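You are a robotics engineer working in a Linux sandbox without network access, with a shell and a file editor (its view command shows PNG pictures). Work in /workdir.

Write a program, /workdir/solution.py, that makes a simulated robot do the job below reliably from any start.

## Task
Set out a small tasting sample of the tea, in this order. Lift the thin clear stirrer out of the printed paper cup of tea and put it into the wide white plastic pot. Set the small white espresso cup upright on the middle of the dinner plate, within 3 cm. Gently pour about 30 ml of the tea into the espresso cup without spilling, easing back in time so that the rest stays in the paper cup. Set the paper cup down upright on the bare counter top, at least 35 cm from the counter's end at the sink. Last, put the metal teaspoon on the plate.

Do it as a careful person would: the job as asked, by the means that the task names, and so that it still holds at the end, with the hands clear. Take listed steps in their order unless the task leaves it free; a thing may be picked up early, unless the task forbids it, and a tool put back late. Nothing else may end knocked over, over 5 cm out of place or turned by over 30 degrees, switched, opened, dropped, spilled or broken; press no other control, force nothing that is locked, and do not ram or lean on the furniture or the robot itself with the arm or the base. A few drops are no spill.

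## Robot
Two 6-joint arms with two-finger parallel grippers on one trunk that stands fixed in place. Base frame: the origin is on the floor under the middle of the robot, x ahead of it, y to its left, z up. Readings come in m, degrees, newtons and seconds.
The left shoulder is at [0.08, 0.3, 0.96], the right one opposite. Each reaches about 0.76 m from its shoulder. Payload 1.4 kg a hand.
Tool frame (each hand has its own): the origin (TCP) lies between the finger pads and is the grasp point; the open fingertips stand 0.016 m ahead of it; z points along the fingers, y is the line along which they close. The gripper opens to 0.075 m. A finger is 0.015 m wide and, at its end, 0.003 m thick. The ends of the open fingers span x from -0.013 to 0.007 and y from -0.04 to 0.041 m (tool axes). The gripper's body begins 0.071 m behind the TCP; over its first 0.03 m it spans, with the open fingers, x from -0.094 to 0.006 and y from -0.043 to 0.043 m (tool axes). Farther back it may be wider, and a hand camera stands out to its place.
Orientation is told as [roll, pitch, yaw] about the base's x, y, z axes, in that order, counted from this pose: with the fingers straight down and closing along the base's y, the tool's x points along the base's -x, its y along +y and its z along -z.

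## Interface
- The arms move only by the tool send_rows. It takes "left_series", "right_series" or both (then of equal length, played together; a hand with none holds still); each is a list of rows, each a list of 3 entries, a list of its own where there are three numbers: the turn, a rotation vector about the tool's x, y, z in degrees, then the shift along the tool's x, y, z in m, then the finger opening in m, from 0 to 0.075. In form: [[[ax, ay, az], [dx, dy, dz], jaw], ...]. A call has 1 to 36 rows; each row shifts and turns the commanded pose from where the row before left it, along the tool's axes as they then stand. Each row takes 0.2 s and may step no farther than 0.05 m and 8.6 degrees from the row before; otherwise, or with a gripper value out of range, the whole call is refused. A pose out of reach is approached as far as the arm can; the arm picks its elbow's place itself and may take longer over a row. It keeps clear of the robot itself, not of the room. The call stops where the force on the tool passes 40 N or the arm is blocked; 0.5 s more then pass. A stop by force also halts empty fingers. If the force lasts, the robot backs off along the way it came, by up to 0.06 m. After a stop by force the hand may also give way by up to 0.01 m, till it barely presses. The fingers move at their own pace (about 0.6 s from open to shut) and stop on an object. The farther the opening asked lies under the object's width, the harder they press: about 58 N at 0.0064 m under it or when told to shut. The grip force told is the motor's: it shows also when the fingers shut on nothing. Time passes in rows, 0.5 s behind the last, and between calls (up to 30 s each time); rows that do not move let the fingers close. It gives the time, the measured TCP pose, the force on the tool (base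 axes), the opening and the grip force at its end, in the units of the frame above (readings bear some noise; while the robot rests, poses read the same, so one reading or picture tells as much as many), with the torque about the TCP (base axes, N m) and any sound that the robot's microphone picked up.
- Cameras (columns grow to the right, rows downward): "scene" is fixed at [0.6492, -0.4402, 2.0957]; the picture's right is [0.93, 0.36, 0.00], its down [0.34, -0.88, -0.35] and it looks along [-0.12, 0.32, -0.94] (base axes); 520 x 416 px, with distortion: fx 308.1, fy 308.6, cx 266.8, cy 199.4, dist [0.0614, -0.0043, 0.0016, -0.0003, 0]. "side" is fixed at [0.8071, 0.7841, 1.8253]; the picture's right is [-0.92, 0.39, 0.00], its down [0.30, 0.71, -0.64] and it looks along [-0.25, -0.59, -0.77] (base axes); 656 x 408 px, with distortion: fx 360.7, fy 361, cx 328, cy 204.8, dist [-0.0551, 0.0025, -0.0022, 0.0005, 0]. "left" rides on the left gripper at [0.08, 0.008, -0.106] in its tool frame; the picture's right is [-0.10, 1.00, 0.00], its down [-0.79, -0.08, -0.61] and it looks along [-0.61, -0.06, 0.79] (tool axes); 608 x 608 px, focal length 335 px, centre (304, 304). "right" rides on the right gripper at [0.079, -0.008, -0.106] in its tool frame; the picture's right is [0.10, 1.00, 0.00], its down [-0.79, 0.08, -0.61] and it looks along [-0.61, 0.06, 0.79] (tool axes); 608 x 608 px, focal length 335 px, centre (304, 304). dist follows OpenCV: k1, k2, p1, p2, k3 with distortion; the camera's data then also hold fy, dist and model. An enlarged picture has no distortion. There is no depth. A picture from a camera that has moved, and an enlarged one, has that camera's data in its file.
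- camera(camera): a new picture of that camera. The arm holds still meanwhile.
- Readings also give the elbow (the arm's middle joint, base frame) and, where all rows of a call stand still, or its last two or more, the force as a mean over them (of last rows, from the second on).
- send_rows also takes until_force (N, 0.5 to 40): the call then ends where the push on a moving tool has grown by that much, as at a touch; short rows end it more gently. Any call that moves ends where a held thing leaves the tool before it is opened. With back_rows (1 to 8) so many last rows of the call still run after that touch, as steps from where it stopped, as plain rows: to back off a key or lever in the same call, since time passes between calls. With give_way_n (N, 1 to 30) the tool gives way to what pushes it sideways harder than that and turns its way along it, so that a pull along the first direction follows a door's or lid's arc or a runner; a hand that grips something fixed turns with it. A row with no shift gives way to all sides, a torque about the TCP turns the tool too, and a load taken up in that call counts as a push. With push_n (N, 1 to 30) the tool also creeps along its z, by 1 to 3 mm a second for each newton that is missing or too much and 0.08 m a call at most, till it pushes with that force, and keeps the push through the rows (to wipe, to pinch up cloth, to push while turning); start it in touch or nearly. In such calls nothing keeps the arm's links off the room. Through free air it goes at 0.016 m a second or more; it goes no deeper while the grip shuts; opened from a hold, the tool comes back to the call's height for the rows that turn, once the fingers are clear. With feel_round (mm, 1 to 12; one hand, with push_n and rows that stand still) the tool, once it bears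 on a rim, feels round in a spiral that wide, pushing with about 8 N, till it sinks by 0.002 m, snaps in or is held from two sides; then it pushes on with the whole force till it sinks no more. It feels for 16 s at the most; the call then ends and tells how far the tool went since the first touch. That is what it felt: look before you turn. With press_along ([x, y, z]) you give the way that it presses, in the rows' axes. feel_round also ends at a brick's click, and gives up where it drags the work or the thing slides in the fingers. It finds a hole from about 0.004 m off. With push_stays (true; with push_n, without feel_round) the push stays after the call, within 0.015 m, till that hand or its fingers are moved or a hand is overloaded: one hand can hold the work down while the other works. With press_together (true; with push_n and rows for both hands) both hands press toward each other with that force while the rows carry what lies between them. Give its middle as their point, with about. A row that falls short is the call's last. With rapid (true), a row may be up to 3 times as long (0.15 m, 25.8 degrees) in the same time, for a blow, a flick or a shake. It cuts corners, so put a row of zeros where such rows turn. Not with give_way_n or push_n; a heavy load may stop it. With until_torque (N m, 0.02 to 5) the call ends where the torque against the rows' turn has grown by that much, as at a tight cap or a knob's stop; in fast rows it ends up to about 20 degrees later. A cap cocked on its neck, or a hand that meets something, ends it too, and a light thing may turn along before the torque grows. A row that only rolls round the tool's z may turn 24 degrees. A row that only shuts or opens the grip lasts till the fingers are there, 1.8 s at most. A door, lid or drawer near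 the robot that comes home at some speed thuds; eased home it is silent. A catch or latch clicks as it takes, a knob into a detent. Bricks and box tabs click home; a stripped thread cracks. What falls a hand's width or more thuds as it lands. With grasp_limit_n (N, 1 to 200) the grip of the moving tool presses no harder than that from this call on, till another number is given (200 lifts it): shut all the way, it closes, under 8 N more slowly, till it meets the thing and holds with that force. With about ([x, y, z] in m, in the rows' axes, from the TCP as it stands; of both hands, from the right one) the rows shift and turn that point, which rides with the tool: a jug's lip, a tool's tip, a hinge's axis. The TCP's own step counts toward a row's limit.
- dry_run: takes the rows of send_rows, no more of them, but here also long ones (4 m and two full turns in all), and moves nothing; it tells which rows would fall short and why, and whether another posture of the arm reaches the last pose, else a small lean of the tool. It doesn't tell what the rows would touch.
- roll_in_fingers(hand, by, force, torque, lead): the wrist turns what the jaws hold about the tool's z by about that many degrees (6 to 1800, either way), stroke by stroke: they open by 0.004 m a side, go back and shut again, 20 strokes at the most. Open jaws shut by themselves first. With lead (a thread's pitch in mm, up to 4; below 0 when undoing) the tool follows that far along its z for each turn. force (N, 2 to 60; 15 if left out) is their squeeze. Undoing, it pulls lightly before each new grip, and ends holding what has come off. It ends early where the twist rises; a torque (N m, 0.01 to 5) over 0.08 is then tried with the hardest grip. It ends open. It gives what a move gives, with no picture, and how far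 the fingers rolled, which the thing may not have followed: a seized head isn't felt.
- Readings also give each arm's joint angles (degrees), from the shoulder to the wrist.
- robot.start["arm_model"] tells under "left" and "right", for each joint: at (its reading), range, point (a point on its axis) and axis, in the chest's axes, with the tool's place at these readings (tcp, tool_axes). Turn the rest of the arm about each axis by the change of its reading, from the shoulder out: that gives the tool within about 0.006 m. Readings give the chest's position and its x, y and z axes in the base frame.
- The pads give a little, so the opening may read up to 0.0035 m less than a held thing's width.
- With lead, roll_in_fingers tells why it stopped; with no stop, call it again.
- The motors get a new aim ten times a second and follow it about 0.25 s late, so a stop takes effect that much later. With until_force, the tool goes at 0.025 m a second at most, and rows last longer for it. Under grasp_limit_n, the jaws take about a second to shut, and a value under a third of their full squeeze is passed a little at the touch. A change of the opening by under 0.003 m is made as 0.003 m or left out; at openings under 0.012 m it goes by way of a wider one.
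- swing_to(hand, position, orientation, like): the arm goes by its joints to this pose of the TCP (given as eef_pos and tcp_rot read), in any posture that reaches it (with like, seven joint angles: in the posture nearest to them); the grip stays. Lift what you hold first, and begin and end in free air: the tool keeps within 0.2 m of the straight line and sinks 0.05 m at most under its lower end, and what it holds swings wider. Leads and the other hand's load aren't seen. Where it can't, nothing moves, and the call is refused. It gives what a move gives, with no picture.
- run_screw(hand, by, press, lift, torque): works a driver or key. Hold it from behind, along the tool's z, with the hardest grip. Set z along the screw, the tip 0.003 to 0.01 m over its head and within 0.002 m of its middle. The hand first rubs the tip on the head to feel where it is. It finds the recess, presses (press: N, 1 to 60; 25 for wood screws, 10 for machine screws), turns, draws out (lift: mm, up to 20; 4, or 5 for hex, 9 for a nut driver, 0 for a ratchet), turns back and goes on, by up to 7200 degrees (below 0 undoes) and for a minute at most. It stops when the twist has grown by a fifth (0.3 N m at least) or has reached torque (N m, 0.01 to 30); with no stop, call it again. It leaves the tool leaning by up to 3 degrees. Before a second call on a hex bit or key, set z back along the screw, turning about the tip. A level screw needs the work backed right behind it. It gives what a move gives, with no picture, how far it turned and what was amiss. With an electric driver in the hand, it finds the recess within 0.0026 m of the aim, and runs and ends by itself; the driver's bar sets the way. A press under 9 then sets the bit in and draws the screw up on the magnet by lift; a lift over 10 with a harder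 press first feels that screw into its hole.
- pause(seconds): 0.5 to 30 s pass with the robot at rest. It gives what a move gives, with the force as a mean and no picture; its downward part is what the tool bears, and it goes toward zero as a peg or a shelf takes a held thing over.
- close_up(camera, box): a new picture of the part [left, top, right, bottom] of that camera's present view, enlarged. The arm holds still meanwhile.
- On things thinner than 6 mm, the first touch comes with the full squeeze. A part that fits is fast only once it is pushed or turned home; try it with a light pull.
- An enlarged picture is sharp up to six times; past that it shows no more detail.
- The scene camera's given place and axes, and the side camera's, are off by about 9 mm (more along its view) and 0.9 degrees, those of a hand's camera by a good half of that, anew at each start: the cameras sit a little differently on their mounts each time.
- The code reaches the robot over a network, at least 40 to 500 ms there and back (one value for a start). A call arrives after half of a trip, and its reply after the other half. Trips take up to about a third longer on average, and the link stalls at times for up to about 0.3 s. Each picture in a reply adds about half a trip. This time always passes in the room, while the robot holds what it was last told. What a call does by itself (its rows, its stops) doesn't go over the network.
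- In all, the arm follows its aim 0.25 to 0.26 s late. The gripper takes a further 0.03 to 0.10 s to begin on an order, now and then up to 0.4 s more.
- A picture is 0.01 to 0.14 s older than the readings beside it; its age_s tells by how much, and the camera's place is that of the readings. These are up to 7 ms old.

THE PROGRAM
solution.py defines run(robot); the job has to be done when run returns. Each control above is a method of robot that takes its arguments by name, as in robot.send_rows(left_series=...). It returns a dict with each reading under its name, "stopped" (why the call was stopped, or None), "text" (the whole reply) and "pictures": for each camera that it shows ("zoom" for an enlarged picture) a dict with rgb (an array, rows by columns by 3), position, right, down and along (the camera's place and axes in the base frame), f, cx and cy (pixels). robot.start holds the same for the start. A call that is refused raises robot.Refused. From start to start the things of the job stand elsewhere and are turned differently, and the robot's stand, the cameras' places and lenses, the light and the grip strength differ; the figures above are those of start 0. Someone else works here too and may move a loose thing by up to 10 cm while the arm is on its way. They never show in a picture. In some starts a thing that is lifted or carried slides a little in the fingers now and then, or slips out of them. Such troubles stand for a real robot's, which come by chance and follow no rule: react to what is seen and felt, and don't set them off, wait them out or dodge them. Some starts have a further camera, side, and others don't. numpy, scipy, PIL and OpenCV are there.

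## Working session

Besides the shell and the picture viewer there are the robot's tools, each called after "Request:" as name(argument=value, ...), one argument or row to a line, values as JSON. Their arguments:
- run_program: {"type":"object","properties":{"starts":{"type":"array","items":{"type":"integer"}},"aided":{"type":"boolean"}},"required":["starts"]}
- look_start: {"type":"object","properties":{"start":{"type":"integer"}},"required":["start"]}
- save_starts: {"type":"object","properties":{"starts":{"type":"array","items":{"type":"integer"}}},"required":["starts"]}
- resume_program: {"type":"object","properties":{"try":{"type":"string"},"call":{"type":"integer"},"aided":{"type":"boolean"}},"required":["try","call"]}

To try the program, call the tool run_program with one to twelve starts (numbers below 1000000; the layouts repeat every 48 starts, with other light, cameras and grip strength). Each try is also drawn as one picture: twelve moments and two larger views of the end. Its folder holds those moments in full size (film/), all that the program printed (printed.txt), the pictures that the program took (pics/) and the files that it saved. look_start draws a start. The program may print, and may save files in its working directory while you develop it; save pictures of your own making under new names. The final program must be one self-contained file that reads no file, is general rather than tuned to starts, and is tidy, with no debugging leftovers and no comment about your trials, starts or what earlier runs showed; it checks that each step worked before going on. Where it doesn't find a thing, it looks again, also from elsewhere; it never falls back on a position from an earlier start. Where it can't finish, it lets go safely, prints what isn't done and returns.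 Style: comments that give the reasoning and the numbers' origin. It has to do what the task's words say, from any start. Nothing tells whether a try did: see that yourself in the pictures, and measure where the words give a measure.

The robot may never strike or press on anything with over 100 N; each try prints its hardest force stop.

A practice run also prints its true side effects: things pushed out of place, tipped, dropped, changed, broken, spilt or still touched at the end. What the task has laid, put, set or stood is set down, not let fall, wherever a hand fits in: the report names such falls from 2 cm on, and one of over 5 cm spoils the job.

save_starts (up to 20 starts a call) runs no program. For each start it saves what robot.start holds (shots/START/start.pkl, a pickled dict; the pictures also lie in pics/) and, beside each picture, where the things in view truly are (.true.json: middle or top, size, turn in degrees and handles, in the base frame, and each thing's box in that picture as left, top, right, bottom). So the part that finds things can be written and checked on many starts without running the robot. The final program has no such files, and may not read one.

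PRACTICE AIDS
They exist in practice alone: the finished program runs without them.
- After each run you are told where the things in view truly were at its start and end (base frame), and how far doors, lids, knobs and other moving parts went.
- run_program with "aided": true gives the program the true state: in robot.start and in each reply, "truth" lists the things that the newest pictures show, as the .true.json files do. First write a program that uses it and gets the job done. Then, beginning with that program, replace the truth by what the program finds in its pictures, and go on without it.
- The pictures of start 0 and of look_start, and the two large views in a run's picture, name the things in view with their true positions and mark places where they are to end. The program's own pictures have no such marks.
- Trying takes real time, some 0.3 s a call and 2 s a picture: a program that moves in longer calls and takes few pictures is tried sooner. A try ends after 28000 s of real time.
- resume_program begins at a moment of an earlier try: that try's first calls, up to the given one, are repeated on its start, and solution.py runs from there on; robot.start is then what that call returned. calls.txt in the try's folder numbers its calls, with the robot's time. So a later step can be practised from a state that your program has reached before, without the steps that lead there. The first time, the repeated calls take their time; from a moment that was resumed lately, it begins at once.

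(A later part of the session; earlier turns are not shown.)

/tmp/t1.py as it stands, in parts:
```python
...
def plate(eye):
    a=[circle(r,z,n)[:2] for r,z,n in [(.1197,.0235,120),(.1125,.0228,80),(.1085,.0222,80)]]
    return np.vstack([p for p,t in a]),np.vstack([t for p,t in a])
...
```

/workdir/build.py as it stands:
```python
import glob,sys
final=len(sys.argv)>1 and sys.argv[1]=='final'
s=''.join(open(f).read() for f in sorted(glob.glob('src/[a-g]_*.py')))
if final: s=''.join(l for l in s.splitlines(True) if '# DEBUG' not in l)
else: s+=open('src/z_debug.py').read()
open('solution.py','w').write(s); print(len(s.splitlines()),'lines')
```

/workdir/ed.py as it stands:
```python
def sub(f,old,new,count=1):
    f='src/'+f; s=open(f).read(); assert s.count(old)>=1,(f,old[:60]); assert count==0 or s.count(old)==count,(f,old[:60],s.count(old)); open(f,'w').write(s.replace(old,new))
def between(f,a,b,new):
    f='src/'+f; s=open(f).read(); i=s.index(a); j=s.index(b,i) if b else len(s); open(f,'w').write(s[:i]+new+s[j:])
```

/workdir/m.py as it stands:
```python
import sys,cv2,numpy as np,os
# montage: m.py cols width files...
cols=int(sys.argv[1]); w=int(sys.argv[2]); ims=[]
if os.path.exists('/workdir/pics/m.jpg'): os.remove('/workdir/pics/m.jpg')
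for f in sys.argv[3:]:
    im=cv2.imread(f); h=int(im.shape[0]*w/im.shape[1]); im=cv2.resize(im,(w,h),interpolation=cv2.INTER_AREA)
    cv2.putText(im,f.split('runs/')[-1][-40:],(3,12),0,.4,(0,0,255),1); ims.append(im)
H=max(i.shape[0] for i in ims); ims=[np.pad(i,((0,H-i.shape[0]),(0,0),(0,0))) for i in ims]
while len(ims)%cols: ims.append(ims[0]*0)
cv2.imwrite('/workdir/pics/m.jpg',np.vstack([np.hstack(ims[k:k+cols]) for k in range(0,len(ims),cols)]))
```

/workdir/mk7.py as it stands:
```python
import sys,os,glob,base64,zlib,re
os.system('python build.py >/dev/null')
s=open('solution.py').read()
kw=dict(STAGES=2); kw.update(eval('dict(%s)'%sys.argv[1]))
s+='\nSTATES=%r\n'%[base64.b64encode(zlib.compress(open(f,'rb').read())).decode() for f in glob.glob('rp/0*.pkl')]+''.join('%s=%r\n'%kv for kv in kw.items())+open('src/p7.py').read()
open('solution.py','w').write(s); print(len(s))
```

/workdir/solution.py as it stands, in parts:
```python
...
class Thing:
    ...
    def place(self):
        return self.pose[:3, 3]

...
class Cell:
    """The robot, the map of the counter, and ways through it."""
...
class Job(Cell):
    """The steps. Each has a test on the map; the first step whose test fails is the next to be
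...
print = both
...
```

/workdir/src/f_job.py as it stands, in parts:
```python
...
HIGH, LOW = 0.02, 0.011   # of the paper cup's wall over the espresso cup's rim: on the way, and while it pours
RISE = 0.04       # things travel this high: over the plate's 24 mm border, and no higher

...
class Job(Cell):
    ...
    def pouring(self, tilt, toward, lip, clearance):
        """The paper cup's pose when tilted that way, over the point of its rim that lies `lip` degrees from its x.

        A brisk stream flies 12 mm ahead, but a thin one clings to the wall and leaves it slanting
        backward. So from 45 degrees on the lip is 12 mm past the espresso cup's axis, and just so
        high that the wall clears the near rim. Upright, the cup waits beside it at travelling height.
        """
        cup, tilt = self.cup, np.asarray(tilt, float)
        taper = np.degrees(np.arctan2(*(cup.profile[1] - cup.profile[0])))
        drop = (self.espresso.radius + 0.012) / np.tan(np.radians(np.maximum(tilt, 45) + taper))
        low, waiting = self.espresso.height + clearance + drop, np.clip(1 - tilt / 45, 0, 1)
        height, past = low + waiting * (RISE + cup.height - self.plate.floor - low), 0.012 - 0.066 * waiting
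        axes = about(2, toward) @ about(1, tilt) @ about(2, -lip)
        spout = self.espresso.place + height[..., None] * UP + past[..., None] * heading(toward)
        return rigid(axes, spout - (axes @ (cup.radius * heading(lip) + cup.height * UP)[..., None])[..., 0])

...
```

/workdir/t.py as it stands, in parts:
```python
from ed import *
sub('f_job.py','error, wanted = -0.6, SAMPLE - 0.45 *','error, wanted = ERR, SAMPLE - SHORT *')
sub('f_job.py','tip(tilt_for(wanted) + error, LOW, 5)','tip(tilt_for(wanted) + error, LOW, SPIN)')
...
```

```bash
cd /workdir && mkdir -p rp/old && mv rp/027_start35.pkl rp/027_start43.pkl rp/027_start42.pkl rp/old/ && (python mkstate.py 036_start227 94 | cut -c1-100 & python mkstate.py 036_start234 95 | cut -c1-100; wait; python mkstate.py 035_start188 95 | cut -c1-100); python - <<'E'
from ed import *
sub('f_job.py','''        drop = (self.espresso.radius + 0.012) / np.tan(np.radians(np.maximum(tilt, 45) + taper))
        low, waiting = self.espresso.height + clearance + drop, np.clip(1 - tilt / 45, 0, 1)
        height, past = low + waiting * (RISE + cup.height - self.plate.floor - low), 0.012 - 0.066 * waiting
''','''        drop = (self.espresso.radius + PAST) / np.tan(np.radians(np.maximum(tilt, 45) + taper))
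        low, waiting = self.espresso.height + clearance + drop, np.clip(1 - tilt / 45, 0, 1)
        height, past = low + waiting * (RISE + cup.height - self.plate.floor - low), PAST - (PAST + 0.054) * waiting
''')
sub('f_job.py','''RISE = 0.04 ''','''PAST = 0.012      # of its lip beyond the espresso cup's axis
RISE = 0.04 ''')
E
python mk7.py 'PAST=0.005'; ls rp/*.pkl
```

```text
  93 sight dinner plate ok {'dinner': 0.86, 'espresso': 0.77} z 1.0 change [-0.2  1.6 -2.3] [0.1 0.2
94 t=132.2 r 19 [ 0.6868 -0.2055  0.9665] [49.2, -27.0, -50.5] F [-9.0, 0.8, -2.5] w 0.0571 13.9 
  92 sight dinner plate ok {'dinner': 0.84, 'espresso': 0.76} z 1.0 change [ 0.3 -0.6 -2.6] [ 0.1  0
93 t=152.3 r 20 [ 0.6475 -0.1987  0.9664] [43.2, -23.7, -47.4] F [-5.2, 0.0, -1.8] w 0.0575 13.1 
  93 sight dinner plate ok {'dinner': 0.83, 'espresso': 0.84} z 0.9 change [-0.1 -2.9 -1. ] [-0.   0
94 t=131.7 r 19 [ 0.6538 -0.2862  0.9663] [-41.4, -21.4, 58.8] F [1.2, 0.4, -0.9] w 0.0578 11.1 
246909
rp/027_start40.pkl
rp/035_start188.pkl
rp/036_start227.pkl
rp/036_start234.pkl
```

Request:
resume_program(
  try="036_start227",
  call=94,
)

```text
start 227: the program ran to its end; ended at 232 s after 31 calls; force stops 0; side effects: paper cup is still touched; picture: runs/038_start227/film.png
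truly, at the start (base frame, m): drink stirrer middle [0.559, -0.505, 0.907], turned -92.0 degrees; deli pot middle [0.686, -0.57, 0.881], turned -172.0 degrees; espresso cup middle [0.424, -0.244, 0.878], turned 40.0 degrees; dinner plate middle [0.683, -0.237, 0.862], turned -27.0 degrees; paper cup middle [0.55, -0.498, 0.894], turned -90.0 degrees; cooled counter top top [0.71, 0.55, 0.85], turned -90.0 degrees; teaspoon middle [0.425, -0.503, 0.857], turned -61.0 degrees; ham pack middle [0.43, 0.15, 0.855], turned -90.0 degrees; cooled counter defrost button middle [0.322, -0.541, 0.678], slid to -0.0 (shut 0.0, open 0.004); cooled counter standby button middle [0.322, -0.541, 0.663], slid to -0.0 (shut 0.0, open 0.004); mince portion middle [0.66, 0.27, 0.889], turned 56.0 degrees; mince portion middle [0.66, 0.37, 0.889], turned 67.0 degrees; mince portion middle [0.66, 0.47, 0.889], turned -174.0 degrees; prep board middle [0.71, 0.37, 0.859], turned -88.0 degrees; mince portion middle [0.76, 0.37, 0.889], turned -101.0 degrees; mince portion middle [0.76, 0.47, 0.889], turned 175.0 degrees
truly, at the end (base frame, m): drink stirrer middle [0.688, -0.557, 0.89], turned -9.0 degrees; deli pot middle [0.686, -0.57, 0.881], turned -172.0 degrees; espresso cup middle [0.693, -0.232, 0.883], turned 25.0 degrees; dinner plate middle [0.683, -0.237, 0.862], turned -27.0 degrees; paper cup middle [0.498, -0.338, 0.951], turned -101.0 degrees; cooled counter top top [0.71, 0.55, 0.85], turned -90.0 degrees; teaspoon middle [0.425, -0.503, 0.857], turned -61.0 degrees; tea box middle [0.882, -0.524, 0.883], turned -96.0 degrees
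truly, parts that move: cooled counter defrost button slides from 0 (shut) to 4 (open) mm: -0 at the start, -0 to -0 on the way, -0 at the end; cooled counter standby button slides from 0 (shut) to 4 (open) mm: -0 at the start, -0 to -0 on the way, -0 at the end; burger press ram slides from 0 (shut) to 97 (open) mm: -0 at the start, -0 to -0 on the way, -0 at the end; burger press lever turns from 0 (shut) to 92 (open) degrees: -0 at the start, -0 to -0 on the way, -0 at the end
  6 tilt [16.5   0.6  62.46 62.43] sample 16.2 puddle 0.0 cm2
  21 tilt [30.    0.78 66.38 66.07] sample 30.7 puddle 0.0 cm2
```

Request:
resume_program(
  try="036_start234",
  call=95,
)

```text
start 234: the program ran to its end; ended at 208 s after 31 calls; force stops 0; side effects: paper cup is still touched; picture: runs/039_start234/film.png
truly, at the start (base frame, m): drink stirrer middle [0.559, -0.505, 0.907], turned -92.0 degrees; deli pot middle [0.713, -0.569, 0.881], turned -172.0 degrees; espresso cup middle [0.364, -0.272, 0.878], turned -55.0 degrees; dinner plate middle [0.702, -0.225, 0.862], turned 95.0 degrees; paper cup middle [0.55, -0.498, 0.894], turned -90.0 degrees; cooled counter top top [0.71, 0.55, 0.85], turned -90.0 degrees; teaspoon middle [0.567, -0.612, 0.857], turned 35.0 degrees; ham pack middle [0.43, 0.15, 0.855], turned -90.0 degrees; cooled counter defrost button middle [0.322, -0.541, 0.678], slid to -0.0 (shut 0.0, open 0.004); cooled counter standby button middle [0.322, -0.541, 0.663], slid to -0.0 (shut 0.0, open 0.004); mince portion middle [0.66, 0.27, 0.889], turned 56.0 degrees; mince portion middle [0.66, 0.37, 0.889], turned 67.0 degrees; mince portion middle [0.66, 0.47, 0.889], turned -174.0 degrees; prep board middle [0.71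, 0.37, 0.859], turned -88.0 degrees; mince portion middle [0.76, 0.37, 0.889], turned -101.0 degrees; mince portion middle [0.76, 0.47, 0.889], turned 175.0 degrees
truly, at the end (base frame, m): drink stirrer middle [0.714, -0.554, 0.891], turned -19.0 degrees; deli pot middle [0.713, -0.569, 0.881], turned -172.0 degrees; espresso cup middle [0.712, -0.229, 0.883], turned -24.0 degrees; dinner plate middle [0.702, -0.225, 0.862], turned 95.0 degrees; paper cup middle [0.691, -0.423, 0.952], turned -50.0 degrees; cooled counter top top [0.71, 0.55, 0.85], turned -90.0 degrees; teaspoon middle [0.567, -0.612, 0.857], turned 35.0 degrees; tea box middle [0.882, -0.524, 0.883], turned -96.0 degrees; water bottle middle [0.985, -0.649, 0.958], turned -115.0 degrees; bottle cap middle [0.985, -0.649, 1.063], turned -115.0 degrees; pepper shaker middle [1.03, -0.17, 0.929], turned -80.0 degrees
truly, parts that move: cooled counter defrost button slides from 0 (shut) to 4 (open) mm: -0 at the start, -0 to -0 on the way, -0 at the end; cooled counter standby button slides from 0 (shut) to 4 (open) mm: -0 at the start, -0 to -0 on the way, -0 at the end; burger press ram slides from 0 (shut) to 97 (open) mm: -0 at the start, -0 to -0 on the way, -0 at the end; burger press lever turns from 0 (shut) to 92 (open) degrees: -0 at the start, -0 to -0 on the way, -0 at the end
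  6 tilt [16.5   0.6  62.35 62.49] sample 9.9 puddle 0.0 cm2
  21 tilt [30.    2.62 68.1  68.48] sample 32.6 puddle 0.0 cm2
```

Request:
resume_program(
  try="035_start188",
  call=95,
)

```text
start 188: the program ran to its end; ended at 204 s after 31 calls; force stops 0; side effects: paper cup is still touched; picture: runs/040_start188/film.png
truly, at the start (base frame, m): drink stirrer middle [0.559, -0.405, 0.907], turned -92.0 degrees; deli pot middle [0.739, -0.528, 0.881], turned -77.0 degrees; espresso cup middle [0.462, -0.282, 0.878], turned -51.0 degrees; dinner plate middle [0.66, -0.23, 0.862], turned -90.0 degrees; paper cup middle [0.55, -0.398, 0.894], turned -90.0 degrees; cooled counter top top [0.71, 0.65, 0.85], turned -90.0 degrees; teaspoon middle [0.368, -0.532, 0.857], turned 113.0 degrees; ham pack middle [0.43, 0.25, 0.855], turned -90.0 degrees; mince portion middle [0.66, 0.37, 0.889], turned 56.0 degrees; cooled counter defrost button middle [0.322, -0.441, 0.678], slid to -0.0 (shut 0.0, open 0.004); cooled counter standby button middle [0.322, -0.441, 0.663], slid to -0.0 (shut 0.0, open 0.004); mince portion middle [0.66, 0.47, 0.889], turned 67.0 degrees; prep board middle [0.71, 0.47, 0.859], turned -88.0 degrees; mince portion middle [0.66, 0.57, 0.889], turned -174.0 degrees; mince portion middle [0.76, 0.47, 0.889], turned -101.0 degrees; deep steel pan middle [0.592, -0.818, 0.94], turned -1.0 degrees
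truly, at the end (base frame, m): drink stirrer middle [0.744, -0.515, 0.893], turned -100.0 degrees; deli pot middle [0.739, -0.528, 0.881], turned -77.0 degrees; espresso cup middle [0.672, -0.234, 0.883], turned -22.0 degrees; dinner plate middle [0.66, -0.23, 0.862], turned -90.0 degrees; paper cup middle [0.632, -0.418, 0.958], turned -56.0 degrees; cooled counter top top [0.71, 0.65, 0.85], turned -90.0 degrees; teaspoon middle [0.368, -0.532, 0.857], turned 113.0 degrees; tea box middle [0.882, -0.424, 0.883], turned -96.0 degrees; water bottle middle [0.985, -0.549, 0.958], turned -115.0 degrees; bottle cap middle [0.985, -0.549, 1.063], turned -115.0 degrees; deep steel pan middle [0.592, -0.818, 0.94], turned -1.0 degrees
truly, parts that move: cooled counter defrost button slides from 0 (shut) to 4 (open) mm: -0 at the start, -0 to -0 on the way, -0 at the end; cooled counter standby button slides from 0 (shut) to 4 (open) mm: -0 at the start, -0 to -0 on the way, -0 at the end; burger press ram slides from 0 (shut) to 97 (open) mm: -0 at the start, -0 to -0 on the way, -0 at the end; burger press lever turns from 0 (shut) to 92 (open) degrees: -0 at the start, -0 to -0 on the way, -0 at the end
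  6 tilt [16.5   0.6  62.35 62.56] sample 19.8 puddle 0.1 cm2
  21 tilt [30.   -0.03 65.44 65.71] sample 32.2 puddle 0.1 cm2
```

```bash
cd /workdir && python - <<'E'
import glob,cv2,numpy as np
ims=[]
for r in ['038_start227','039_start234','040_start188']:
    z=sorted(glob.glob(f'runs/{r}/pics/*_zoom.png'))
    im=cv2.imread(z[-3]); h,w=im.shape[:2]; c=im[h//2-150:h//2+150,w//2-150:w//2+150]
    ims.append(cv2.resize(c,(480,480),interpolation=cv2.INTER_CUBIC))
cv2.imwrite('pics/m.jpg',np.hstack(ims))
E
```

```text
(no output)
```

View /workdir/pics/m.jpg

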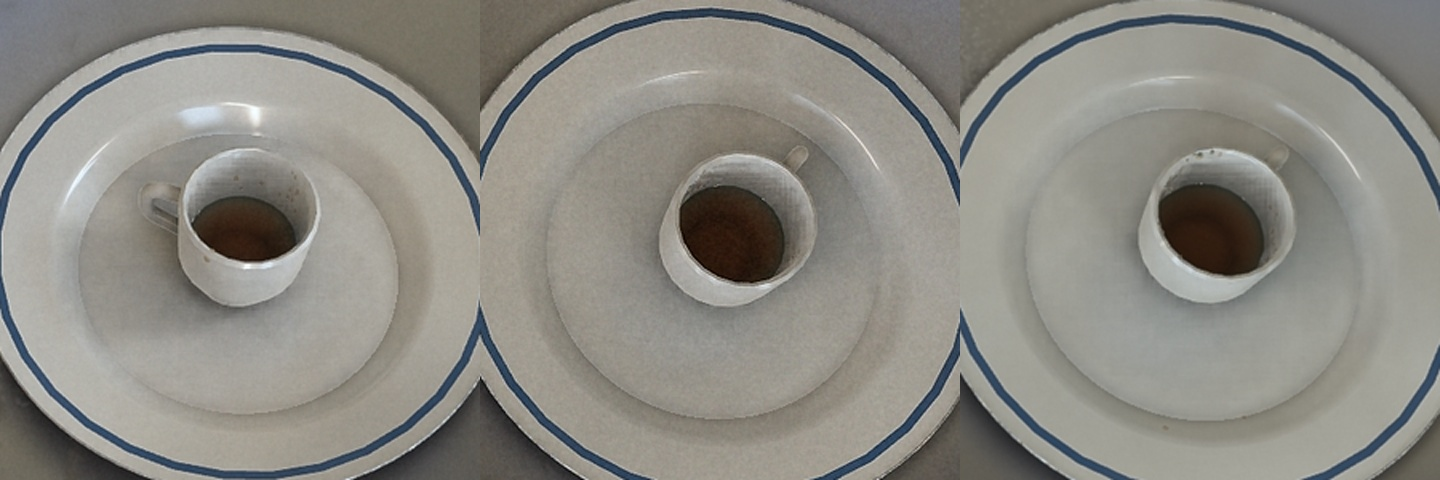

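```bash
cd /workdir && python - <<'E'
from ed import *
sub('f_job.py','''PAST = 0.012      # of its lip beyond the espresso cup's axis''','''PAST = 0.005      # of its lip beyond the espresso cup's axis, which leaves 22 mm to the far rim''')
sub('f_job.py','''        A brisk stream flies 12 mm ahead, but a thin one clings to the wall and leaves it slanting
        backward. So from 45 degrees on the lip is 12 mm past the espresso cup's axis, and just so
        high that the wall clears the near rim. Upright, the cup waits beside it at travelling height.''','''        A full stream flies 15 mm ahead, but a thin one clings to the wall and leaves it slanting
        backward. So from 45 degrees on the lip is a little past the espresso cup's axis, and just so
        high that the wall clears the near rim. Upright, the cup waits 54 mm short of that axis at
        travelling height, where the two cups are clear of each other.''')
E
python build.py; cat src/e_plan.py
```

```text
2046 lines


# ---------------------------------------------------------------------------- the map and the planner

class Cell:
    """The robot, the map of the counter, and ways through it."""

    def __init__(self, robot):
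        self.robot, self.readings = robot, robot.start
        self.misreading = Misreading()
        self.arms = [Arm(self, "right"), Arm(self, "left")]
        self.overhead = Overhead(self)
        self.plate, self.pot, self.cup, self.espresso = Plate(), Pot(), PaperCup(), EspressoCup()
        self.spoon, self.stirrer = Spoon(), Stirrer()
        self.front, self.end = 0.0, -9.0   # the counter's edges, once seen
        self.bare = None                   # rows of x, y and the radius of bare counter there

    def call(self, control, **arguments):
        reply = getattr(self.robot, control)(**arguments)
        if "left_eef_pos" in reply:
            self.readings = reply
        return reply

    def holder(self, thing):
        return next((arm for arm in self.arms if arm.load is thing), None)

    def nearest_arm(self, thing):
        return min(self.arms, key=lambda arm: np.linalg.norm(arm.root - thing.place))

    def standing(self):
        things = self.plate, self.pot, self.cup, self.espresso, self.spoon, self.stirrer
        return [t for t in things if t.pose is not None and not self.holder(t)]

    def landmarks(self):
        return [t for t in self.standing() if t.seen and t not in (self.spoon, self.stirrer)]

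    # -- weighing poses

    def in_the_way(self, arm):
        """The other arm's balls, if it has a load; an empty one is parked."""
        return [ball for other in self.arms if other is not arm and other.load is not None
                for ball in other.balls(other.pose, other.jaw, other.grip)]

    def gap(self, arm, balls, skip=None):
        """The least distance of each set of this arm's balls from the counter and what stands or is held over it."""
        x, y, z, r = np.moveaxis(balls, -1, 0)
        # Past the counter's end come the sink's rim, 5 cm higher, and farther on a pan 15 cm high.
        sink = np.interp(self.end - y, [0.02, 0.05, 0.13, 0.17], [0, 0.06, 0.06, 0.17])
        floor = COUNTER + sink * (x + r > self.front)
        if self.plate.pose is not None:
            floor = np.maximum(floor, self.plate.surface(balls[..., :3], 0.7 * r))
        gaps = z - r - floor + 0.012 * ((r > 0.0015) & (r < 0.005))   # the fingertips may touch down
        posts = [post for t in self.standing() if t is not skip for post in t.posts()]
        posts += [(*ball[:2], ball[3] + 0.03, ball[2] + ball[3] + 0.03) for ball in self.in_the_way(arm)]
        for px, py, radius, top in posts:
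            beside = np.maximum(np.hypot(x - px, y - py) - radius, 0)
            gaps = np.minimum(gaps, np.hypot(beside, np.maximum(z - top, 0)) - r)
        return gaps.min(-1)

    def strain(self, arm, tools, opening, skip=None, grips=None, load=None):
        """A cost for each row of tool poses (... x k x 4 x 4): infinite where one is out of reach or
        collides, about 1 where it only just works, near 0 with 25 mm or degrees to spare."""
        joints, slack = arm.solve(tools)
        cost, reached = np.full(slack.shape[:-1], np.inf), slack.min(-1) > 1
        if reached.any():
            grips = None if grips is None else np.broadcast_to(grips, tools.shape)[reached]
            gap = self.gap(arm, arm.balls(tools[reached], opening, grips, load), skip).min(-1)
            bent = ((joints[reached][..., 4:] - [90, 0]) / 140) ** 2   # a straight wrist errs least
            # Within 5 mm of full stretch, the elbow's friction reads as a force of 25 N and more.
            spare = slack[reached].min(-1)
            cost[reached] = (np.exp(-spare / 12) + 3 * np.exp(-spare / 2.5) + bent.sum(-1).max(-1)
                             + np.where(gap > 0, np.exp(-gap / 0.006), np.inf))
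        return cost

    def access(self, arm, thing, tools, opening, rise, glide=0.0):
        """The cost of coming and going at these grasps with open fingers, and of lifting from them."""
        back, up = thing.approach
        ways = [backed(tools, share * back, share * up) for share in (0, 0.5, 1)] + [backed(tools, glide, rise)]
        return self.strain(arm, np.stack(ways, -3), opening, thing)

    def placing(self, thing, poses, costs, rise):
        """A function that weighs setting the thing down at each of the poses, for an arm and its grips."""
        def weigh(arm, grips):
            tools = poses[:, None] @ np.linalg.inv(grips)
            return costs[:, None] + self.access(arm, thing, tools, thing.parting, rise, thing.glide)

        return weigh

    def best_grasp(self, thing, weigh, rise):
        """The cost, arm, tool pose and grip that best suit both taking the thing and what `weigh` has to follow."""
        tools, grips, costs = thing.grasps()
        best = np.inf, None, None, None
        for arm in self.arms:
            cost = costs + self.access(arm, thing, tools, thing.opening, rise)
            able = np.isfinite(cost)
            if able.any():
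                distinct, which = np.unique(grips[able].round(6), axis=0, return_inverse=True)
                cost[able] += weigh(arm, distinct).min(0)[which.ravel()]
                k = cost.argmin()
                best = min(best, (cost[k], arm, tools[k], grips[k]), key=lambda plan: plan[0])
        return best

    def bare_spots(self, room):
        """Places with this much bare counter around them that are clear of the things as they now stand."""
        spots = self.bare[self.bare[:, 2] > room]
        for thing in self.standing():
            reach = 0.07 if thing is self.spoon else thing.radius
            spots = spots[np.linalg.norm(spots[:, :2] - thing.place[:2], axis=1) > reach + room]
        spots = spots[spots[:, 0] < self.plate.place[0]]   # farther back the tall clutter begins
        return np.c_[spots[:, :2], np.full(len(spots), COUNTER)], 0.5 * np.exp((room - spots[:, 2]) / 0.015)

    def stopovers(self, thing, weigh, rise):
        """Poses on the counter, each with the cost of taking the thing anew there and finishing."""
        spots, crowded = self.bare_spots(0.075 if thing is self.spoon else 0.055)
        near = np.argsort(np.linalg.norm(spots - (thing.place + self.plate.place) / 2, axis=1))[:150:3]
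        k, angle = combinations(near, np.arange(0, 360, 15))
        poses, (_, grips, costs) = rigid(about(2, angle), spots[k.astype(int)]), thing.grasps()
        onward = np.full(len(poses), np.inf)
        for arm in self.arms:
            finish = costs + weigh(arm, grips).min(0)
            good = [g for g in np.argsort(finish)[:6] if np.isfinite(finish[g])]
            if good:
                taking = self.placing(thing, poses, crowded[k.astype(int)], rise)(arm, grips[good])
                onward = np.minimum(onward, (taking + finish[good]).min(1))
        return poses[np.isfinite(onward)], onward[np.isfinite(onward)]

    # -- travelling

    def travel(self, arm, goal):
        """Takes the lowest way to the goal that keeps 25 mm from everything, as far as its ends allow."""
        start, ways = arm.pose, []
        for lift, pull in zip(*combinations([0, 0.025, 0.05, 0.09, 0.14, 0.2, 0.28], [0, 0.06, 0.12])):
            top = min(start[2, 3], goal[2, 3]) + lift
            a, b = (shifted(p, max(top - p[2, 3], 0) * UP - pull * (top > p[2, 3]) * heading(arm.azimuth_of(p[:3, 3])))
                    for p in (start, goal))
            for across in (arm.around, arm.by_joints):
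                path = np.concatenate([straight(start, a, 5)[:-1], across(a, b, 24), straight(b, goal, 5)[1:]])
                joints, slack = arm.solve(path)
                if slack.min() < min(2, slack[0], slack[-1]) - 0.01 or np.abs(np.diff(joints, axis=0)).max() > 30:
                    continue
                if isinstance(arm.load, Vessel) and tilt_of(path @ arm.grip).max() > tilt_of(start @ arm.grip) + 12:
                    continue
                gap = self.gap(arm, arm.balls(path, arm.jaw, arm.grip))
                allowed = [gap[k] + 0.25 * shift_between(path, path[k]) for k in (0, -1)]
                ways.append(((gap - np.minimum(np.minimum(*allowed), 0.025)).min(), path))
            if ways and max(way[0] for way in ways) > -0.004:
                break
        spare, path = max(ways, key=lambda way: min(way[0], -0.004), default=(-1, None))
        if spare < -0.018:
            raise Trouble(f"no clear way for the {arm.side} arm")
        arm.go(path, *((0.12, 25) if isinstance(arm.load, Vessel) else (0.2, 38)))

    def vantage(self, arm, tool, back, up):
        """A pose with room around it, as nearly as can be this far back and up from the tool pose."""
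        less, more = combinations([0, 0.02, 0.04, 0.07, 0.1], [-0.03, -0.015, 0, 0.02, 0.04, 0.07])
        poses = backed(tool, (back - less)[:, None], (up + more)[:, None])
        cost = self.strain(arm, poses[:, None], arm.jaw, grips=arm.grip) + 4 * np.hypot(less, more)
        return poses[cost.argmin()]

    def rest(self, arm):
        """Raises an empty hand over the things and swings it out to its side, off the counter."""
        parked = arm.facing(-70.0 * arm.sign, 0.33, COUNTER + 0.23, 65)
        if shift_between(arm.pose, parked) > 0.05:
            if arm.pose[2, 3] < COUNTER + 0.13:
                arm.slide(self.vantage(arm, arm.pose, 0.01, COUNTER + 0.15 - arm.pose[2, 3]), 0.15)
            arm.jaw = OPEN
            self.travel(arm, parked)

    def step_aside(self, arm, thing):
        """Takes a loaded hand out of the lines in which the scene camera and the other hand see the thing.
        It stays over the counter, in case its load should slip."""
        swing, inward = combinations(np.arange(-50, 51, 5.0), np.arange(-0.04, 0.33, 0.02))
        table = rigid(about(2, swing), arm.root) @ rigid(place=-arm.root)
        poses = table @ shifted(arm.pose, 0.01 * UP - inward[:, None] * heading(arm.azimuth_of(arm.pose[:3, 3])))
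        other = next(other for other in self.arms if other is not arm)
        sights = [self.overhead.lens.eye - thing.place] + [other.root + UP - thing.place] * (arm.load is self.cup)
        balls = arm.balls(poses, arm.jaw, arm.grip)
        clear = np.min([np.linalg.norm(np.cross(balls[..., :3] - thing.place, unit(sight)), axis=-1) - balls[..., 3]
                        for sight in sights], axis=(0, 2))
        cost = (self.strain(arm, poses[:, None], arm.jaw, grips=arm.grip) + (poses[:, 0, 3] < self.front + 0.05)
                + 60 * np.maximum(thing.radius + 0.03 - clear, 0) + 2 * shift_between(poses, arm.pose))
        self.travel(arm, poses[cost.argmin()])

    # -- finding things

    def may_stand(self, thing, place):
        """Whether a place is on the plate or the counter's free front, and not taken by another vessel."""
        if thing is self.plate or not self.plate.seen:
            return True
        distance = {t: np.linalg.norm((place - t.place)[:2]) / t.radius for t in self.landmarks() if t is not thing}
        depth = 0.37 if thing is self.spoon else 0.6   # the print on the boxes at the back can look like a spoon
        on_counter = 0.01 < place[0] - self.front < depth and place[1] > self.end + 0.01
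        return (distance.pop(self.plate) < 1 or on_counter) and min(distance.values(), default=1) >= 1

    def confirm(self, thing, guesses, least, view=None):
        """Whether the thing shows that much likeness at one of the guesses; if so, the map takes over the best."""
        best = least, None, None
        for guess in guesses:
            if thing is self.plate and self.overhead.correction is None:
                self.overhead.gauge(thing, guess)
            if thing is not self.plate and self.plate.seen:
                guess = rigid(guess[:3, :3], [*guess[:2, 3], self.plate.surface(guess[:3, 3])])
            picture = view or self.overhead.close_up(guess[:3, 3] + 0.03 * UP, 2 * thing.radius + 0.06)
            look = *thing.examine(picture, guess), picture
            self.note("examine", None, picture, thing.edges(picture.eye, look[1]), thing, *look[:2])  # DEBUG
            best = max(best, look, key=lambda b: b[0])
            if best[0] > thing.sure:
                break
        if best[1] is None:
            return False
        _, thing.pose, thing.view = best
        if thing is self.espresso:
            thing.pose = rigid(about(2, handle_bearing(thing.view, thing)), thing.place)
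        return True

    def search(self, thing, thorough):
        """Looks for the thing all over the counter: in a plain picture, in enlargements, then through the hands."""
        def found_in(chart, view=None):
            guesses = [(score, pose) for score, pose in peaks(chart, thing, 15) if self.may_stand(thing, pose[:3, 3])]
            for score, guess in guesses[:4]: self.note("peak", None, chart, None, thing, score, guess)  # DEBUG
            guesses = [pose for score, pose in guesses[:4] if score > 0.25] + [thing.pose] * (thing.pose is not None)
            return self.confirm(thing, guesses, thing.likely, view)

        if thing is not self.spoon and found_in(self.overhead.chart()):   # the spoon is too thin for that chart
            return True
        if thing is self.plate or not self.plate.seen:
            return found_in(self.overhead.fine_chart((0.25, -0.8), (0.95, 0.6), 0.002))
        low, high = (self.front - 0.05, self.end - 0.05), (self.plate.place[0] + 0.15, self.end + 0.55)
        farther = (low[0], high[1] - 0.15), (high[0], high[1] + 0.35)
        if any(found_in(self.overhead.fine_chart(*part)) for part in ((low, high), farther)):
            return True
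        for arm, side in [(arm, side) for arm in self.arms for side in (0.6, 0.15) if thorough]:
            self.calibrate(arm)
            azimuth = arm.azimuth_of(np.array([0.55, -side * arm.sign, 0]))
            self.travel(arm, arm.facing(azimuth, 0.33, COUNTER + 0.27, 62))
            view = arm.picture()
            arm.sight(view)
            view = arm.past_fingers(view)
            self.rest(arm)
            if found_in(Chart([view], low, farther[1], 0.0011), view):
                return True
        return False

    def locate(self, things, thorough=True):
        """Brings the map up to date on these things: first where they were, and failing that anywhere."""
        for thing in things:
            thing.seen = thing.pose is not None and self.confirm(thing, [thing.pose], thing.sure)
        for thing in things:
            thing.seen = thing.seen or self.search(thing, thorough)

    def lookout(self, arm, place):
        """The cost and tool pose from which the hand's camera best looks down on the place, at about 52 degrees.
        For a far place the hand has to roll, which brings the camera up from under it."""
        aside, radius, height, pitch, roll = combinations(
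            np.arange(-20, 21, 5), np.arange(0.3, 0.76, 0.04), np.arange(0.2, 0.5, 0.04), np.arange(0, 81, 10),
            [-100, -70, 0, 70, 100])
        tools = arm.facing(arm.azimuth_of(place) + aside, radius[:, None], COUNTER + height[:, None], pitch)
        tools = tools @ rigid(about(2, roll))
        back = unit(carry(tools, CAMERA[None])[:, 0] - place)
        right, down, along = CAMERA_AXES @ np.einsum("nji,nj->in", tools[:, :3, :3], -back)
        slope = np.degrees(np.arcsin(back[:, 2]))
        # The picture reaches to 0.9, and its lower half shows the fingers. Farther back the tall clutter begins.
        good = (np.abs(right) < 0.65 * along) & (np.abs(down + 0.35 * along) < 0.3 * along)
        good &= (np.abs(slope - 52) < 11) & (tools[:, 0, 3] < self.front + 0.3)
        for *middle, size in self.in_the_way(arm):
            good &= np.linalg.norm(np.cross(middle - place, back), axis=1) > size + 0.04
        cost = np.full(len(tools), np.inf)
        cost[good] = self.strain(arm, tools[good, None], OPEN) + ((slope[good] - 52) / 12) ** 2 + height[good]
        return cost.min(), arm, tools[cost.argmin()]

    def look_into(self, vessel):
        """A close-up of the vessel from aslant, through an empty hand, and the vessel as it lies in it; or None."""
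        mouth = vessel.place + (vessel.height - 0.02) * UP
        cost, arm, tool = min((self.lookout(arm, mouth) for arm in self.arms if arm.load is None), key=lambda t: t[0])
        if np.isinf(cost):
            return None
        self.note("lookout", arm, None, None, vessel, (cost, *tool[:3, 3], np.degrees(np.arcsin(unit(carry(tool, CAMERA[None])[0] - mouth)[2])), arm.solve(tool)[0][5]), None)  # DEBUG
        self.travel(arm, tool)
        view, seen, share = arm.picture(), copy.copy(vessel), 0
        if arm.sight(view).fits:
            view = arm.past_fingers(view)
            zoom = np.linalg.norm(mouth - view.eye) / view.focal[0] / 0.0004   # the shapes are true to 0.5 mm
            seen.view = arm.past_fingers(arm.picture(view.box(view.project(mouth), zoom)))
            share, seen.pose = vessel.examine(seen.view, vessel.pose)
            self.note("examine", None, seen.view, seen.edges(seen.view.eye), vessel, share, seen.pose)  # DEBUG
        self.rest(arm)
        return seen if share > vessel.likely else None

    def calibrate(self, arm):
        """The arm's first look: from high up, at all the things. Its readings may be 6 degrees off, the map 3 cm."""
        if arm.calibrated:
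            return
        middle = np.mean([t.place for t in self.landmarks()], axis=0)
        for aside, pitch in ((0, 48), (15, 40), (-15, 56)):
            arm.jaw = OPEN
            self.travel(arm, arm.facing(arm.azimuth_of(middle) + aside, 0.36, COUNTER + 0.25, pitch))
            with suppress(Trouble):
                if arm.sight(arm.picture()).fits:
                    return
        raise Trouble(f"the {arm.side} hand's camera does not find the things")
```

```bash
cd /workdir && cat > src/y_hide.py <<'E'

_confirm, _take = Cell.confirm, Job.take
TAKEN = set()
def confirm(s, thing, guesses, least, view=None):
    if view is None and thing in (s.spoon, s.espresso) and thing.name not in TAKEN: return False
    ok = _confirm(s, thing, guesses, least, view)
    if view is not None: print('hand search', thing.name, ok, thing.place.round(3) if ok else '')
    return ok
def take(s, thing, *a):
    _take(s, thing, *a); TAKEN.add(thing.name)
Cell.confirm, Job.take = confirm, take
E
python build.py && cat src/y_hide.py >> solution.py && python -c "import solution" && echo ok
```

```text
2046 lines
ok
```

Request:
run_program(
  starts=[236],
)

```text
start 236: the program ran to its end; ended at 660 s after 395 calls; force stops 0; side effects: none; picture: runs/041_start236/film.png
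truly, at the start (base frame, m): drink stirrer middle [0.559, -0.405, 0.907], turned -92.0 degrees; deli pot middle [0.739, -0.528, 0.881], turned -77.0 degrees; espresso cup middle [0.462, -0.282, 0.878], turned -51.0 degrees; dinner plate middle [0.66, -0.23, 0.862], turned -90.0 degrees; paper cup middle [0.55, -0.398, 0.894], turned -90.0 degrees; cooled counter top top [0.71, 0.65, 0.85], turned -90.0 degrees; teaspoon middle [0.368, -0.532, 0.857], turned 113.0 degrees; ham pack middle [0.43, 0.25, 0.855], turned -90.0 degrees; mince portion middle [0.66, 0.37, 0.889], turned 56.0 degrees; cooled counter defrost button middle [0.322, -0.441, 0.678], slid to -0.0 (shut 0.0, open 0.004); cooled counter standby button middle [0.322, -0.441, 0.663], slid to -0.0 (shut 0.0, open 0.004); mince portion middle [0.66, 0.47, 0.889], turned 67.0 degrees; prep board middle [0.71, 0.47, 0.859], turned -88.0 degrees; mince portion middle [0.66, 0.57, 0.889], turned -174.0 degrees; mince portion middle [0.76, 0.47, 0.889], turned -101.0 degrees; deep steel pan middle [0.592, -0.818, 0.94], turned -1.0 degrees
truly, at the end (base frame, m): drink stirrer middle [0.741, -0.515, 0.891], turned -9.0 degrees; deli pot middle [0.739, -0.528, 0.881], turned -77.0 degrees; espresso cup middle [0.462, -0.282, 0.878], turned -51.0 degrees; dinner plate middle [0.66, -0.23, 0.862], turned -90.0 degrees; paper cup middle [0.551, -0.398, 0.894], turned -91.0 degrees; cooled counter top top [0.71, 0.65, 0.85], turned -90.0 degrees; teaspoon middle [0.368, -0.532, 0.857], turned 113.0 degrees
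truly, parts that move: cooled counter defrost button slides from 0 (shut) to 4 (open) mm: -0 at the start, -0 to -0 on the way, -0 at the end; cooled counter standby button slides from 0 (shut) to 4 (open) mm: -0 at the start, -0 to -0 on the way, -0 at the end; burger press ram slides from 0 (shut) to 97 (open) mm: -0 at the start, -0 to -0 on the way, -0 at the end; burger press lever turns from 0 (shut) to 92 (open) degrees: -0 at the start, -0 to -0 on the way, -0 at the end
hand search espresso cup False 
hand search espresso cup False 
hand search espresso cup False 
hand search espresso cup False 
hand search teaspoon True [ 0.602 -0.378  0.872]
hand search espresso cup True [ 0.56 -0.43  0.85]
hand search teaspoon True [ 0.606 -0.378  0.871]
While trying to set the espresso cup on the plate: neither arm can reach the espresso cup and take it on.
hand search espresso cup False 
hand search espresso cup True [0.694 0.035 0.85 ]
hand search teaspoon True [ 0.602 -0.376  0.871]
While trying to set the espresso cup on the plate: the espresso cup is no longer where it was.
hand search espresso cup False 
hand search espresso cup False 
hand search espresso cup False 
hand search espresso cup False 
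hand search teaspoon True [ 0.6   -0.374  0.871]
While trying to set the espresso cup on the plate: the espresso cup is nowhere to be seen.
hand search espresso cup True [ 0.554 -0.43   0.85 ]
hand search teaspoon True [ 0.599 -0.373  0.871]
While trying to set the espresso cup on the plate: neither arm can reach the espresso cup and take it on.
hand search espresso cup True [ 0.553 -0.429  0.85 ]
hand search teaspoon True [ 0.552 -0.332  0.87 ]
While trying to set the espresso cup on the plate: neither arm can reach the espresso cup and take it on.
hand search espresso cup False 
hand search espresso cup True [0.695 0.03  0.85 ]
hand search teaspoon True [ 0.598 -0.371  0.871]
While trying to set the espresso cup on the plate: the espresso cup is no longer where it was.
hand search espresso cup False 
hand search espresso cup True [0.694 0.032 0.85 ]
hand search teaspoon True [ 0.602 -0.375  0.871]
While trying to set the espresso cup on the plate: the espresso cup is no longer where it was.
hand search espresso cup True [ 0.578 -0.417  0.85 ]
hand search teaspoon True [ 0.604 -0.378  0.871]
While trying to set the espresso cup on the plate: neither arm can reach the espresso cup and take it on.
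hand search espresso cup False 
hand search espresso cup False 
hand search espresso cup False 
hand search espresso cup False 
hand search teaspoon True [ 0.554 -0.327  0.87 ]
Giving up: eight attempts to set the espresso cup on the plate have failed.
Not done: set the espresso cup on the plate.
Not done: pour the sample.
Not done: set the paper cup down.
Not done: put the teaspoon on the plate.
```

```bash
cd /workdir && grep -nE "peak|examine (esp|tea)|sight|hand search" runs/041_start236/trace.txt | sed -E 's/ +/ /g' | cut -c1-110 | sed -n 5,50p; ls runs/041_start236/dbg_0[0-3]*; sed -n 1,75p src/d_survey.py
```

```text
11: 9 peak plastic pot 0.87 [ 0.7214 -0.5594 0.85 ] 0.0
12: 9 peak plastic pot 0.5 [ 0.6927 -0.5523 0.85 ] 0.0
13: 9 peak plastic pot 0.46 [0.7548 0.4211 0.85 ] 0.0
14: 9 peak plastic pot 0.46 [ 0.8907 -0.4282 0.85 ] 0.0
16: 11 peak paper cup 0.83 [ 0.5344 -0.4232 0.85 ] 0.0
17: 11 peak paper cup 0.77 [ 0.4364 -0.2924 0.85 ] 0.0
18: 11 peak paper cup 0.56 [0.3686 0.2658 0.85 ] 0.0
19: 11 peak paper cup 0.52 [0.4293 0.1607 0.85 ] 0.0
21: 13 peak espresso cup 0.8 [ 0.4425 -0.298 0.85 ] 0.0
22: 13 peak espresso cup 0.53 [0.4257 0.1693 0.85 ] 0.0
23: 13 peak espresso cup 0.52 [0.373 0.2748 0.85 ] 0.0
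24: 13 peak espresso cup 0.51 [ 0.8883 -0.4586 0.85 ] 0.0
25: 19 peak espresso cup 0.98 [ 0.4367 -0.2987 0.85 ] 0.0
26: 19 peak espresso cup 0.29 [ 0.3165 -0.5033 0.85 ] 0.0
27: 19 peak espresso cup 0.27 [ 0.3165 -0.5697 0.85 ] 0.0
28: 19 peak espresso cup 0.27 [ 0.3998 -0.5718 0.85 ] 0.0
29: 23 peak espresso cup 0.4 [0.4272 0.1708 0.85 ] 0.0
30: 23 peak espresso cup 0.37 [0.3618 0.2045 0.85 ] 0.0
31: 23 peak espresso cup 0.37 [0.7457 0.0379 0.85 ] 0.0
32: 23 peak espresso cup 0.36 [0.3618 0.1718 0.85 ] 0.0
34: 25 sight dinner plate ok {'dinner': 0.83, 'plastic': 0.79, 'paper': 0.9} z 1.6 change [-18.7 -25.2 -1.7] [
36: 27 sight dinner plate ok {'dinner': 0.99, 'plastic': 0.91, 'paper': 0.94} z 0.6 change [1. 0.2 0.4] [ 0.1 
38: 28 peak espresso cup 0.4 [ 0.5717 -0.4123 0.85 ] 0.0
39: 28 peak espresso cup 0.31 [ 0.4367 -0.2992 0.85 ] 0.0
40: 28 peak espresso cup 0.29 [ 0.6529 -0.5418 0.85 ] 0.0
41: 28 peak espresso cup 0.28 [ 0.6091 -0.4825 0.85 ] 0.0
42: 28 examine espresso cup 0.47 [ 0.5823 -0.4126 0.85 ] 0.0
43: 28 examine espresso cup 0.31 [ 0.4372 -0.2995 0.85 ] 0.0
44: 28 examine espresso cup 0.38 [ 0.6592 -0.5434 0.85 ] 0.0
45: 28 examine espresso cup 0.29 [ 0.609 -0.4803 0.85 ] 0.0
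46:hand search espresso cup False 
48: 30 sight dinner plate ok {'dinner': 0.99, 'paper': 0.81} z 1.2 change [-2.8 0.2 1.2] [-0.6 -0.2 0. ] off [
50: 31 peak espresso cup 0.58 [ 0.4386 -0.2996 0.85 ] 0.0
51: 31 peak espresso cup 0.36 [0.4075 0.1185 0.85 ] 0.0
52: 31 peak espresso cup 0.35 [0.6941 0.0409 0.85 ] 0.0
53: 31 peak espresso cup 0.34 [0.4376 0.1139 0.85 ] 0.0
54: 31 examine espresso cup 0.51 [ 0.4372 -0.3004 0.85 ] 0.0
55: 31 examine espresso cup 0.31 [0.4067 0.1175 0.85 ] 0.0
56: 31 examine espresso cup 0.43 [0.6913 0.0412 0.85 ] 0.0
57: 31 examine espresso cup 0.44 [0.4285 0.117 0.85 ] 0.0
58:hand search espresso cup False 
60: 33 sight dinner plate ok {'dinner': 0.91, 'plastic': 0.87, 'paper': 0.9} z 1.8 change [ -1.4 2.4 -10.3] [1
63: 36 peak espresso cup 0.15 [0.5778 0.268 0.85 ] 0.0
64: 36 peak espresso cup 0.14 [0.6079 0.268 0.85 ] 0.0
65: 36 peak espresso cup 0.13 [0.6444 0.268 0.85 ] 0.0
66: 36 peak espresso cup 0.11 [0.6745 0.268 0.85 ] 0.0
runs/041_start236/dbg_006_examine_dinner.jpg
runs/041_start236/dbg_008_examine_dinner.jpg
runs/041_start236/dbg_010_examine_plastic.jpg
runs/041_start236/dbg_012_examine_paper.jpg
runs/041_start236/dbg_025_sight_dinner.jpg
runs/041_start236/dbg_027_sight_dinner.jpg
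runs/041_start236/dbg_028_examine_espresso.jpg
runs/041_start236/dbg_030_sight_dinner.jpg
runs/041_start236/dbg_031_examine_espresso.jpg
runs/041_start236/dbg_033_sight_dinner.jpg
runs/041_start236/dbg_038_sight_dinner.jpg
runs/041_start236/dbg_039_examine_espresso.jpg


# ---------------------------------------------------------------------------- the survey

def correlate(image, stencil):
    return cv2.filter2D(image, -1, stencil, borderType=cv2.BORDER_CONSTANT)


def peaks(chart, thing, count):
    """The poses at which the thing's sign best fits a view from straight above."""
    field, parts = edge_field(chart, 1.0), thing.sign()
    level = COUNTER + parts[0][0][:, 2].mean()
    best, best_turn = np.full(field.shape[:2], -1.0), np.zeros(field.shape[:2])
    for angle in thing.turns:
        below_eye, score = rigid(about(2, angle), [*chart.eye[:2], COUNTER]), 1.0
        for part in parts:
            px, normal = pixel_normals(chart, placed(part, below_eye))
            px = (px - chart.centre).round().astype(int)
            half = np.abs(px).max()
            stencil = np.zeros((2 * half + 1, 2 * half + 1, 2), np.float32)
            np.add.at(stencil, (px[:, 1] + half, px[:, 0] + half), doubled(normal) / len(px))
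            match = sum(correlate(field[..., k], stencil[..., k]) for k in (0, 1))
            score = score * np.maximum(match, 0) ** (1 / len(parts))
        best_turn[score > best] = angle
        best = np.maximum(best, score)
    found = []
    for _ in range(count):
        row, column = np.unravel_index(best.argmax(), best.shape)
        x, y, _ = chart.on_level(np.array([column, row]), level)
        found.append((best[row, column], rigid(about(2, best_turn[row, column]), [x, y, COUNTER])))
        cv2.circle(best, (int(column), int(row)), int(0.03 * chart.focal[0] / (chart.eye[2] - level)), -1.0, -1)
    return found


class Chart(View):
    """Pictures from one eye, merged into a view straight down on a rectangle of the counter.
    `ground` holds the point of the counter for each of its pixels, which are `pixel` wide."""

    def __init__(self, views, low, high, pixel):
        x, y = np.meshgrid(np.arange(high[0], low[0], -pixel), np.arange(high[1], low[1], -pixel), indexing="ij")
        self.ground, self.pixel = np.dstack([x, y, np.full_like(x, COUNTER)]), pixel
        eye, colour, weight = views[0].eye, 0, 1e-9
        for view in views:
            px = view.project(self.ground)
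            # Each picture fades out toward its border, so that no seam passes for an edge.
            fade = np.clip(np.minimum(px, view.size - 1 - px).min(-1), 0, 30) * (sample(view.clear, px) + 1e-6)
            colour, weight = colour + sample(view.rgb, px) * fade[..., None], weight + fade
        super().__init__({"rgb": (colour / weight[..., None]).astype(np.float32), "position": eye,
                          "right": [0, -1, 0], "down": [-1, 0, 0], "along": -UP, "f": (eye[2] - COUNTER) / pixel,
                          "cx": (high[1] - eye[1]) / pixel + 0.5, "cy": (high[0] - eye[0]) / pixel + 0.5})
        self.clear = cv2.erode((weight > 0.5).astype(np.float32), np.ones((7, 7)))


def counter_edges(chart, plate):
    """The x of the counter's front edge and the y of its end at the sink."""
    xs, ys = chart.ground[:, 0, 0], chart.ground[0, :, 1]
    # The end is the first dark gap to the right of the plate; a median along it passes over the things.
    rows = np.abs(xs - plate.place[0] + 0.08) < 0.2
    light = np.ma.median(np.ma.array(chart.lab[rows, :, 0], mask=chart.clear[rows] < 1), axis=0).filled(0)
    beside = ys < plate.place[1] - plate.radius - 0.01
    dark = beside & (light < 0.62 * np.median(light[beside][:40]))
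    end = ys[dark.argmax() if dark.any() else -1]
    # The front is the first long straight edge between the plate and the robot.
    columns = (ys > end + 0.03) & (ys < end + 0.75)
    crosswise = -edge_field(chart, 1.2)[:, columns, 0]
    crosswise = cv2.dilate(crosswise, np.ones((3, 1))).sum(1) / (chart.clear[:, columns].sum(1) + 20)
    line = (xs < plate.place[0] - plate.radius - 0.01) & (crosswise > 0.45)
    return xs[line.argmax() if line.any() else -1], end


def steel(chart, front, end):
    """Which points of the chart lie on the counter and have its grey hue."""
    x, y = chart.ground[..., 0], chart.ground[..., 1]
    on_top = (x > front) & (y > end) & (chart.clear > 0)
    grey = np.median(chart.lab[on_top & (x < front + 0.3) & (y < end + 0.7)], axis=0)
```

```bash
cd /workdir && ls runs/041_start236/pics | grep png | sed -n 14,24p | tr '\n' ' '; python m.py 3 500 $(ls runs/041_start236/pics/*_right.png | sed -n 2,3p) $(ls runs/041_start236/pics/*_left.png | sed -n 2,2p); sed -n '/^class Overhead/,$p' src/d_survey.py; ls shots | wc -l; python - <<'E'
import glob,pickle
n=[f for f in glob.glob('/workdir/shots/*/pics/000_side.png')]; print(len(n), len(glob.glob('/workdir/shots/*/start.pkl')))
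E
```

```text
015_scene.png 016_zoom.png 017_zoom.png 018_zoom.png 019_zoom.png 020_zoom.png 021_zoom.png 022_zoom.png 023_zoom.png 024_zoom.png 025_zoom.png class Overhead:
    """The scene camera. What it shows is the map; each arm finds its own place in that map."""

    def __init__(self, cell):
        self.cell = cell
        self.lens = View(cell.robot.start["pictures"]["scene"])
        self.correction = None   # of its given place, once gauged

    def prepared(self, picture):
        view = View(picture) if self.correction is None else View(picture).moved(self.correction)
        for arm in self.cell.arms:
            for *middle, radius in arm.balls(arm.pose, arm.jaw, arm.grip):
                size = view.focal[0] * (radius + 0.004) / np.linalg.norm(middle - view.eye)
                cv2.circle(view.clear, view.project(np.array(middle)).round().astype(int).tolist(), int(size), 0, -1)
        return view

    def enlarge(self, middle, zoom):
        reply = self.cell.call("close_up", camera="scene", box=self.lens.box(middle, zoom))
        return self.prepared(reply["pictures"]["zoom"])

    def close_up(self, place, across=0.2):
        """The sharpest picture that shows this much around the place, down to the shapes' own 0.6 mm a pixel."""
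        span = self.lens.focal[0] * max(across, 0.0006 * self.lens.size[1]) / np.linalg.norm(place - self.lens.eye)
        return self.enlarge(self.lens.project(place), min(6.0, self.lens.size[1] / span))

    def chart(self):
        """All that the arms can reach, from one plain picture."""
        view = self.prepared(self.cell.call("camera", camera="scene")["pictures"]["scene"])
        return Chart([view], (0.15, -1.0), (1.0, 0.8), 0.0025)

    def fine_chart(self, low, high, pixel=0.0011):
        """A rectangle of the counter, pieced together from as many enlargements as it takes."""
        ground = np.stack(combinations(*np.linspace(low, high, 25).T, [COUNTER]), 1)
        px = self.lens.project(ground)
        px = px[((px > 0) & (px < self.lens.size)).all(1)]
        zoom = np.clip((self.lens.eye[2] - COUNTER) / self.lens.focal[0] / pixel, 1, 6)
        counts = np.ceil(np.ptp(px, axis=0) / (0.9 * self.lens.size / zoom))
        cell_size = np.ptp(px, axis=0) / counts + 1e-6
        tiles = np.unique((px - px.min(0)) // cell_size, axis=0)
        return Chart([self.enlarge(px.min(0) + (t + 0.5) * cell_size, zoom) for t in tiles], low, high, pixel)

    def gauge(self, plate, guess):
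        """The camera's given height is off by up to 3 cm; the size of the plate, if it is at the guess, tells."""
        view = self.close_up(guess[:3, 3], 0.3)
        points, along = plate.edges(view.eye, guess)
        ray = (guess[:3, 3] - view.eye) / (guess[:3, 3] - view.eye)[2]
        moves = np.array([[1, 0, 0], [0, 1, 0], ray])
        tries = np.stack(combinations(*[np.arange(-8, 9) * 0.0015] * 2, np.arange(-5, 6) * 0.01), 1)
        start = tries[edge_match(view, edge_field(view, 1.2), (points, along), tries @ moves).argmax()]
        x, found, *_ = fit(view, lambda x: (points + x @ moves, along), start, [0.01, 0.01, 0.03], (3, 2, 2))
        if found.mean() > 0.7:
            self.correction = rigid(place=-x[2] * ray)
59
59 59
```

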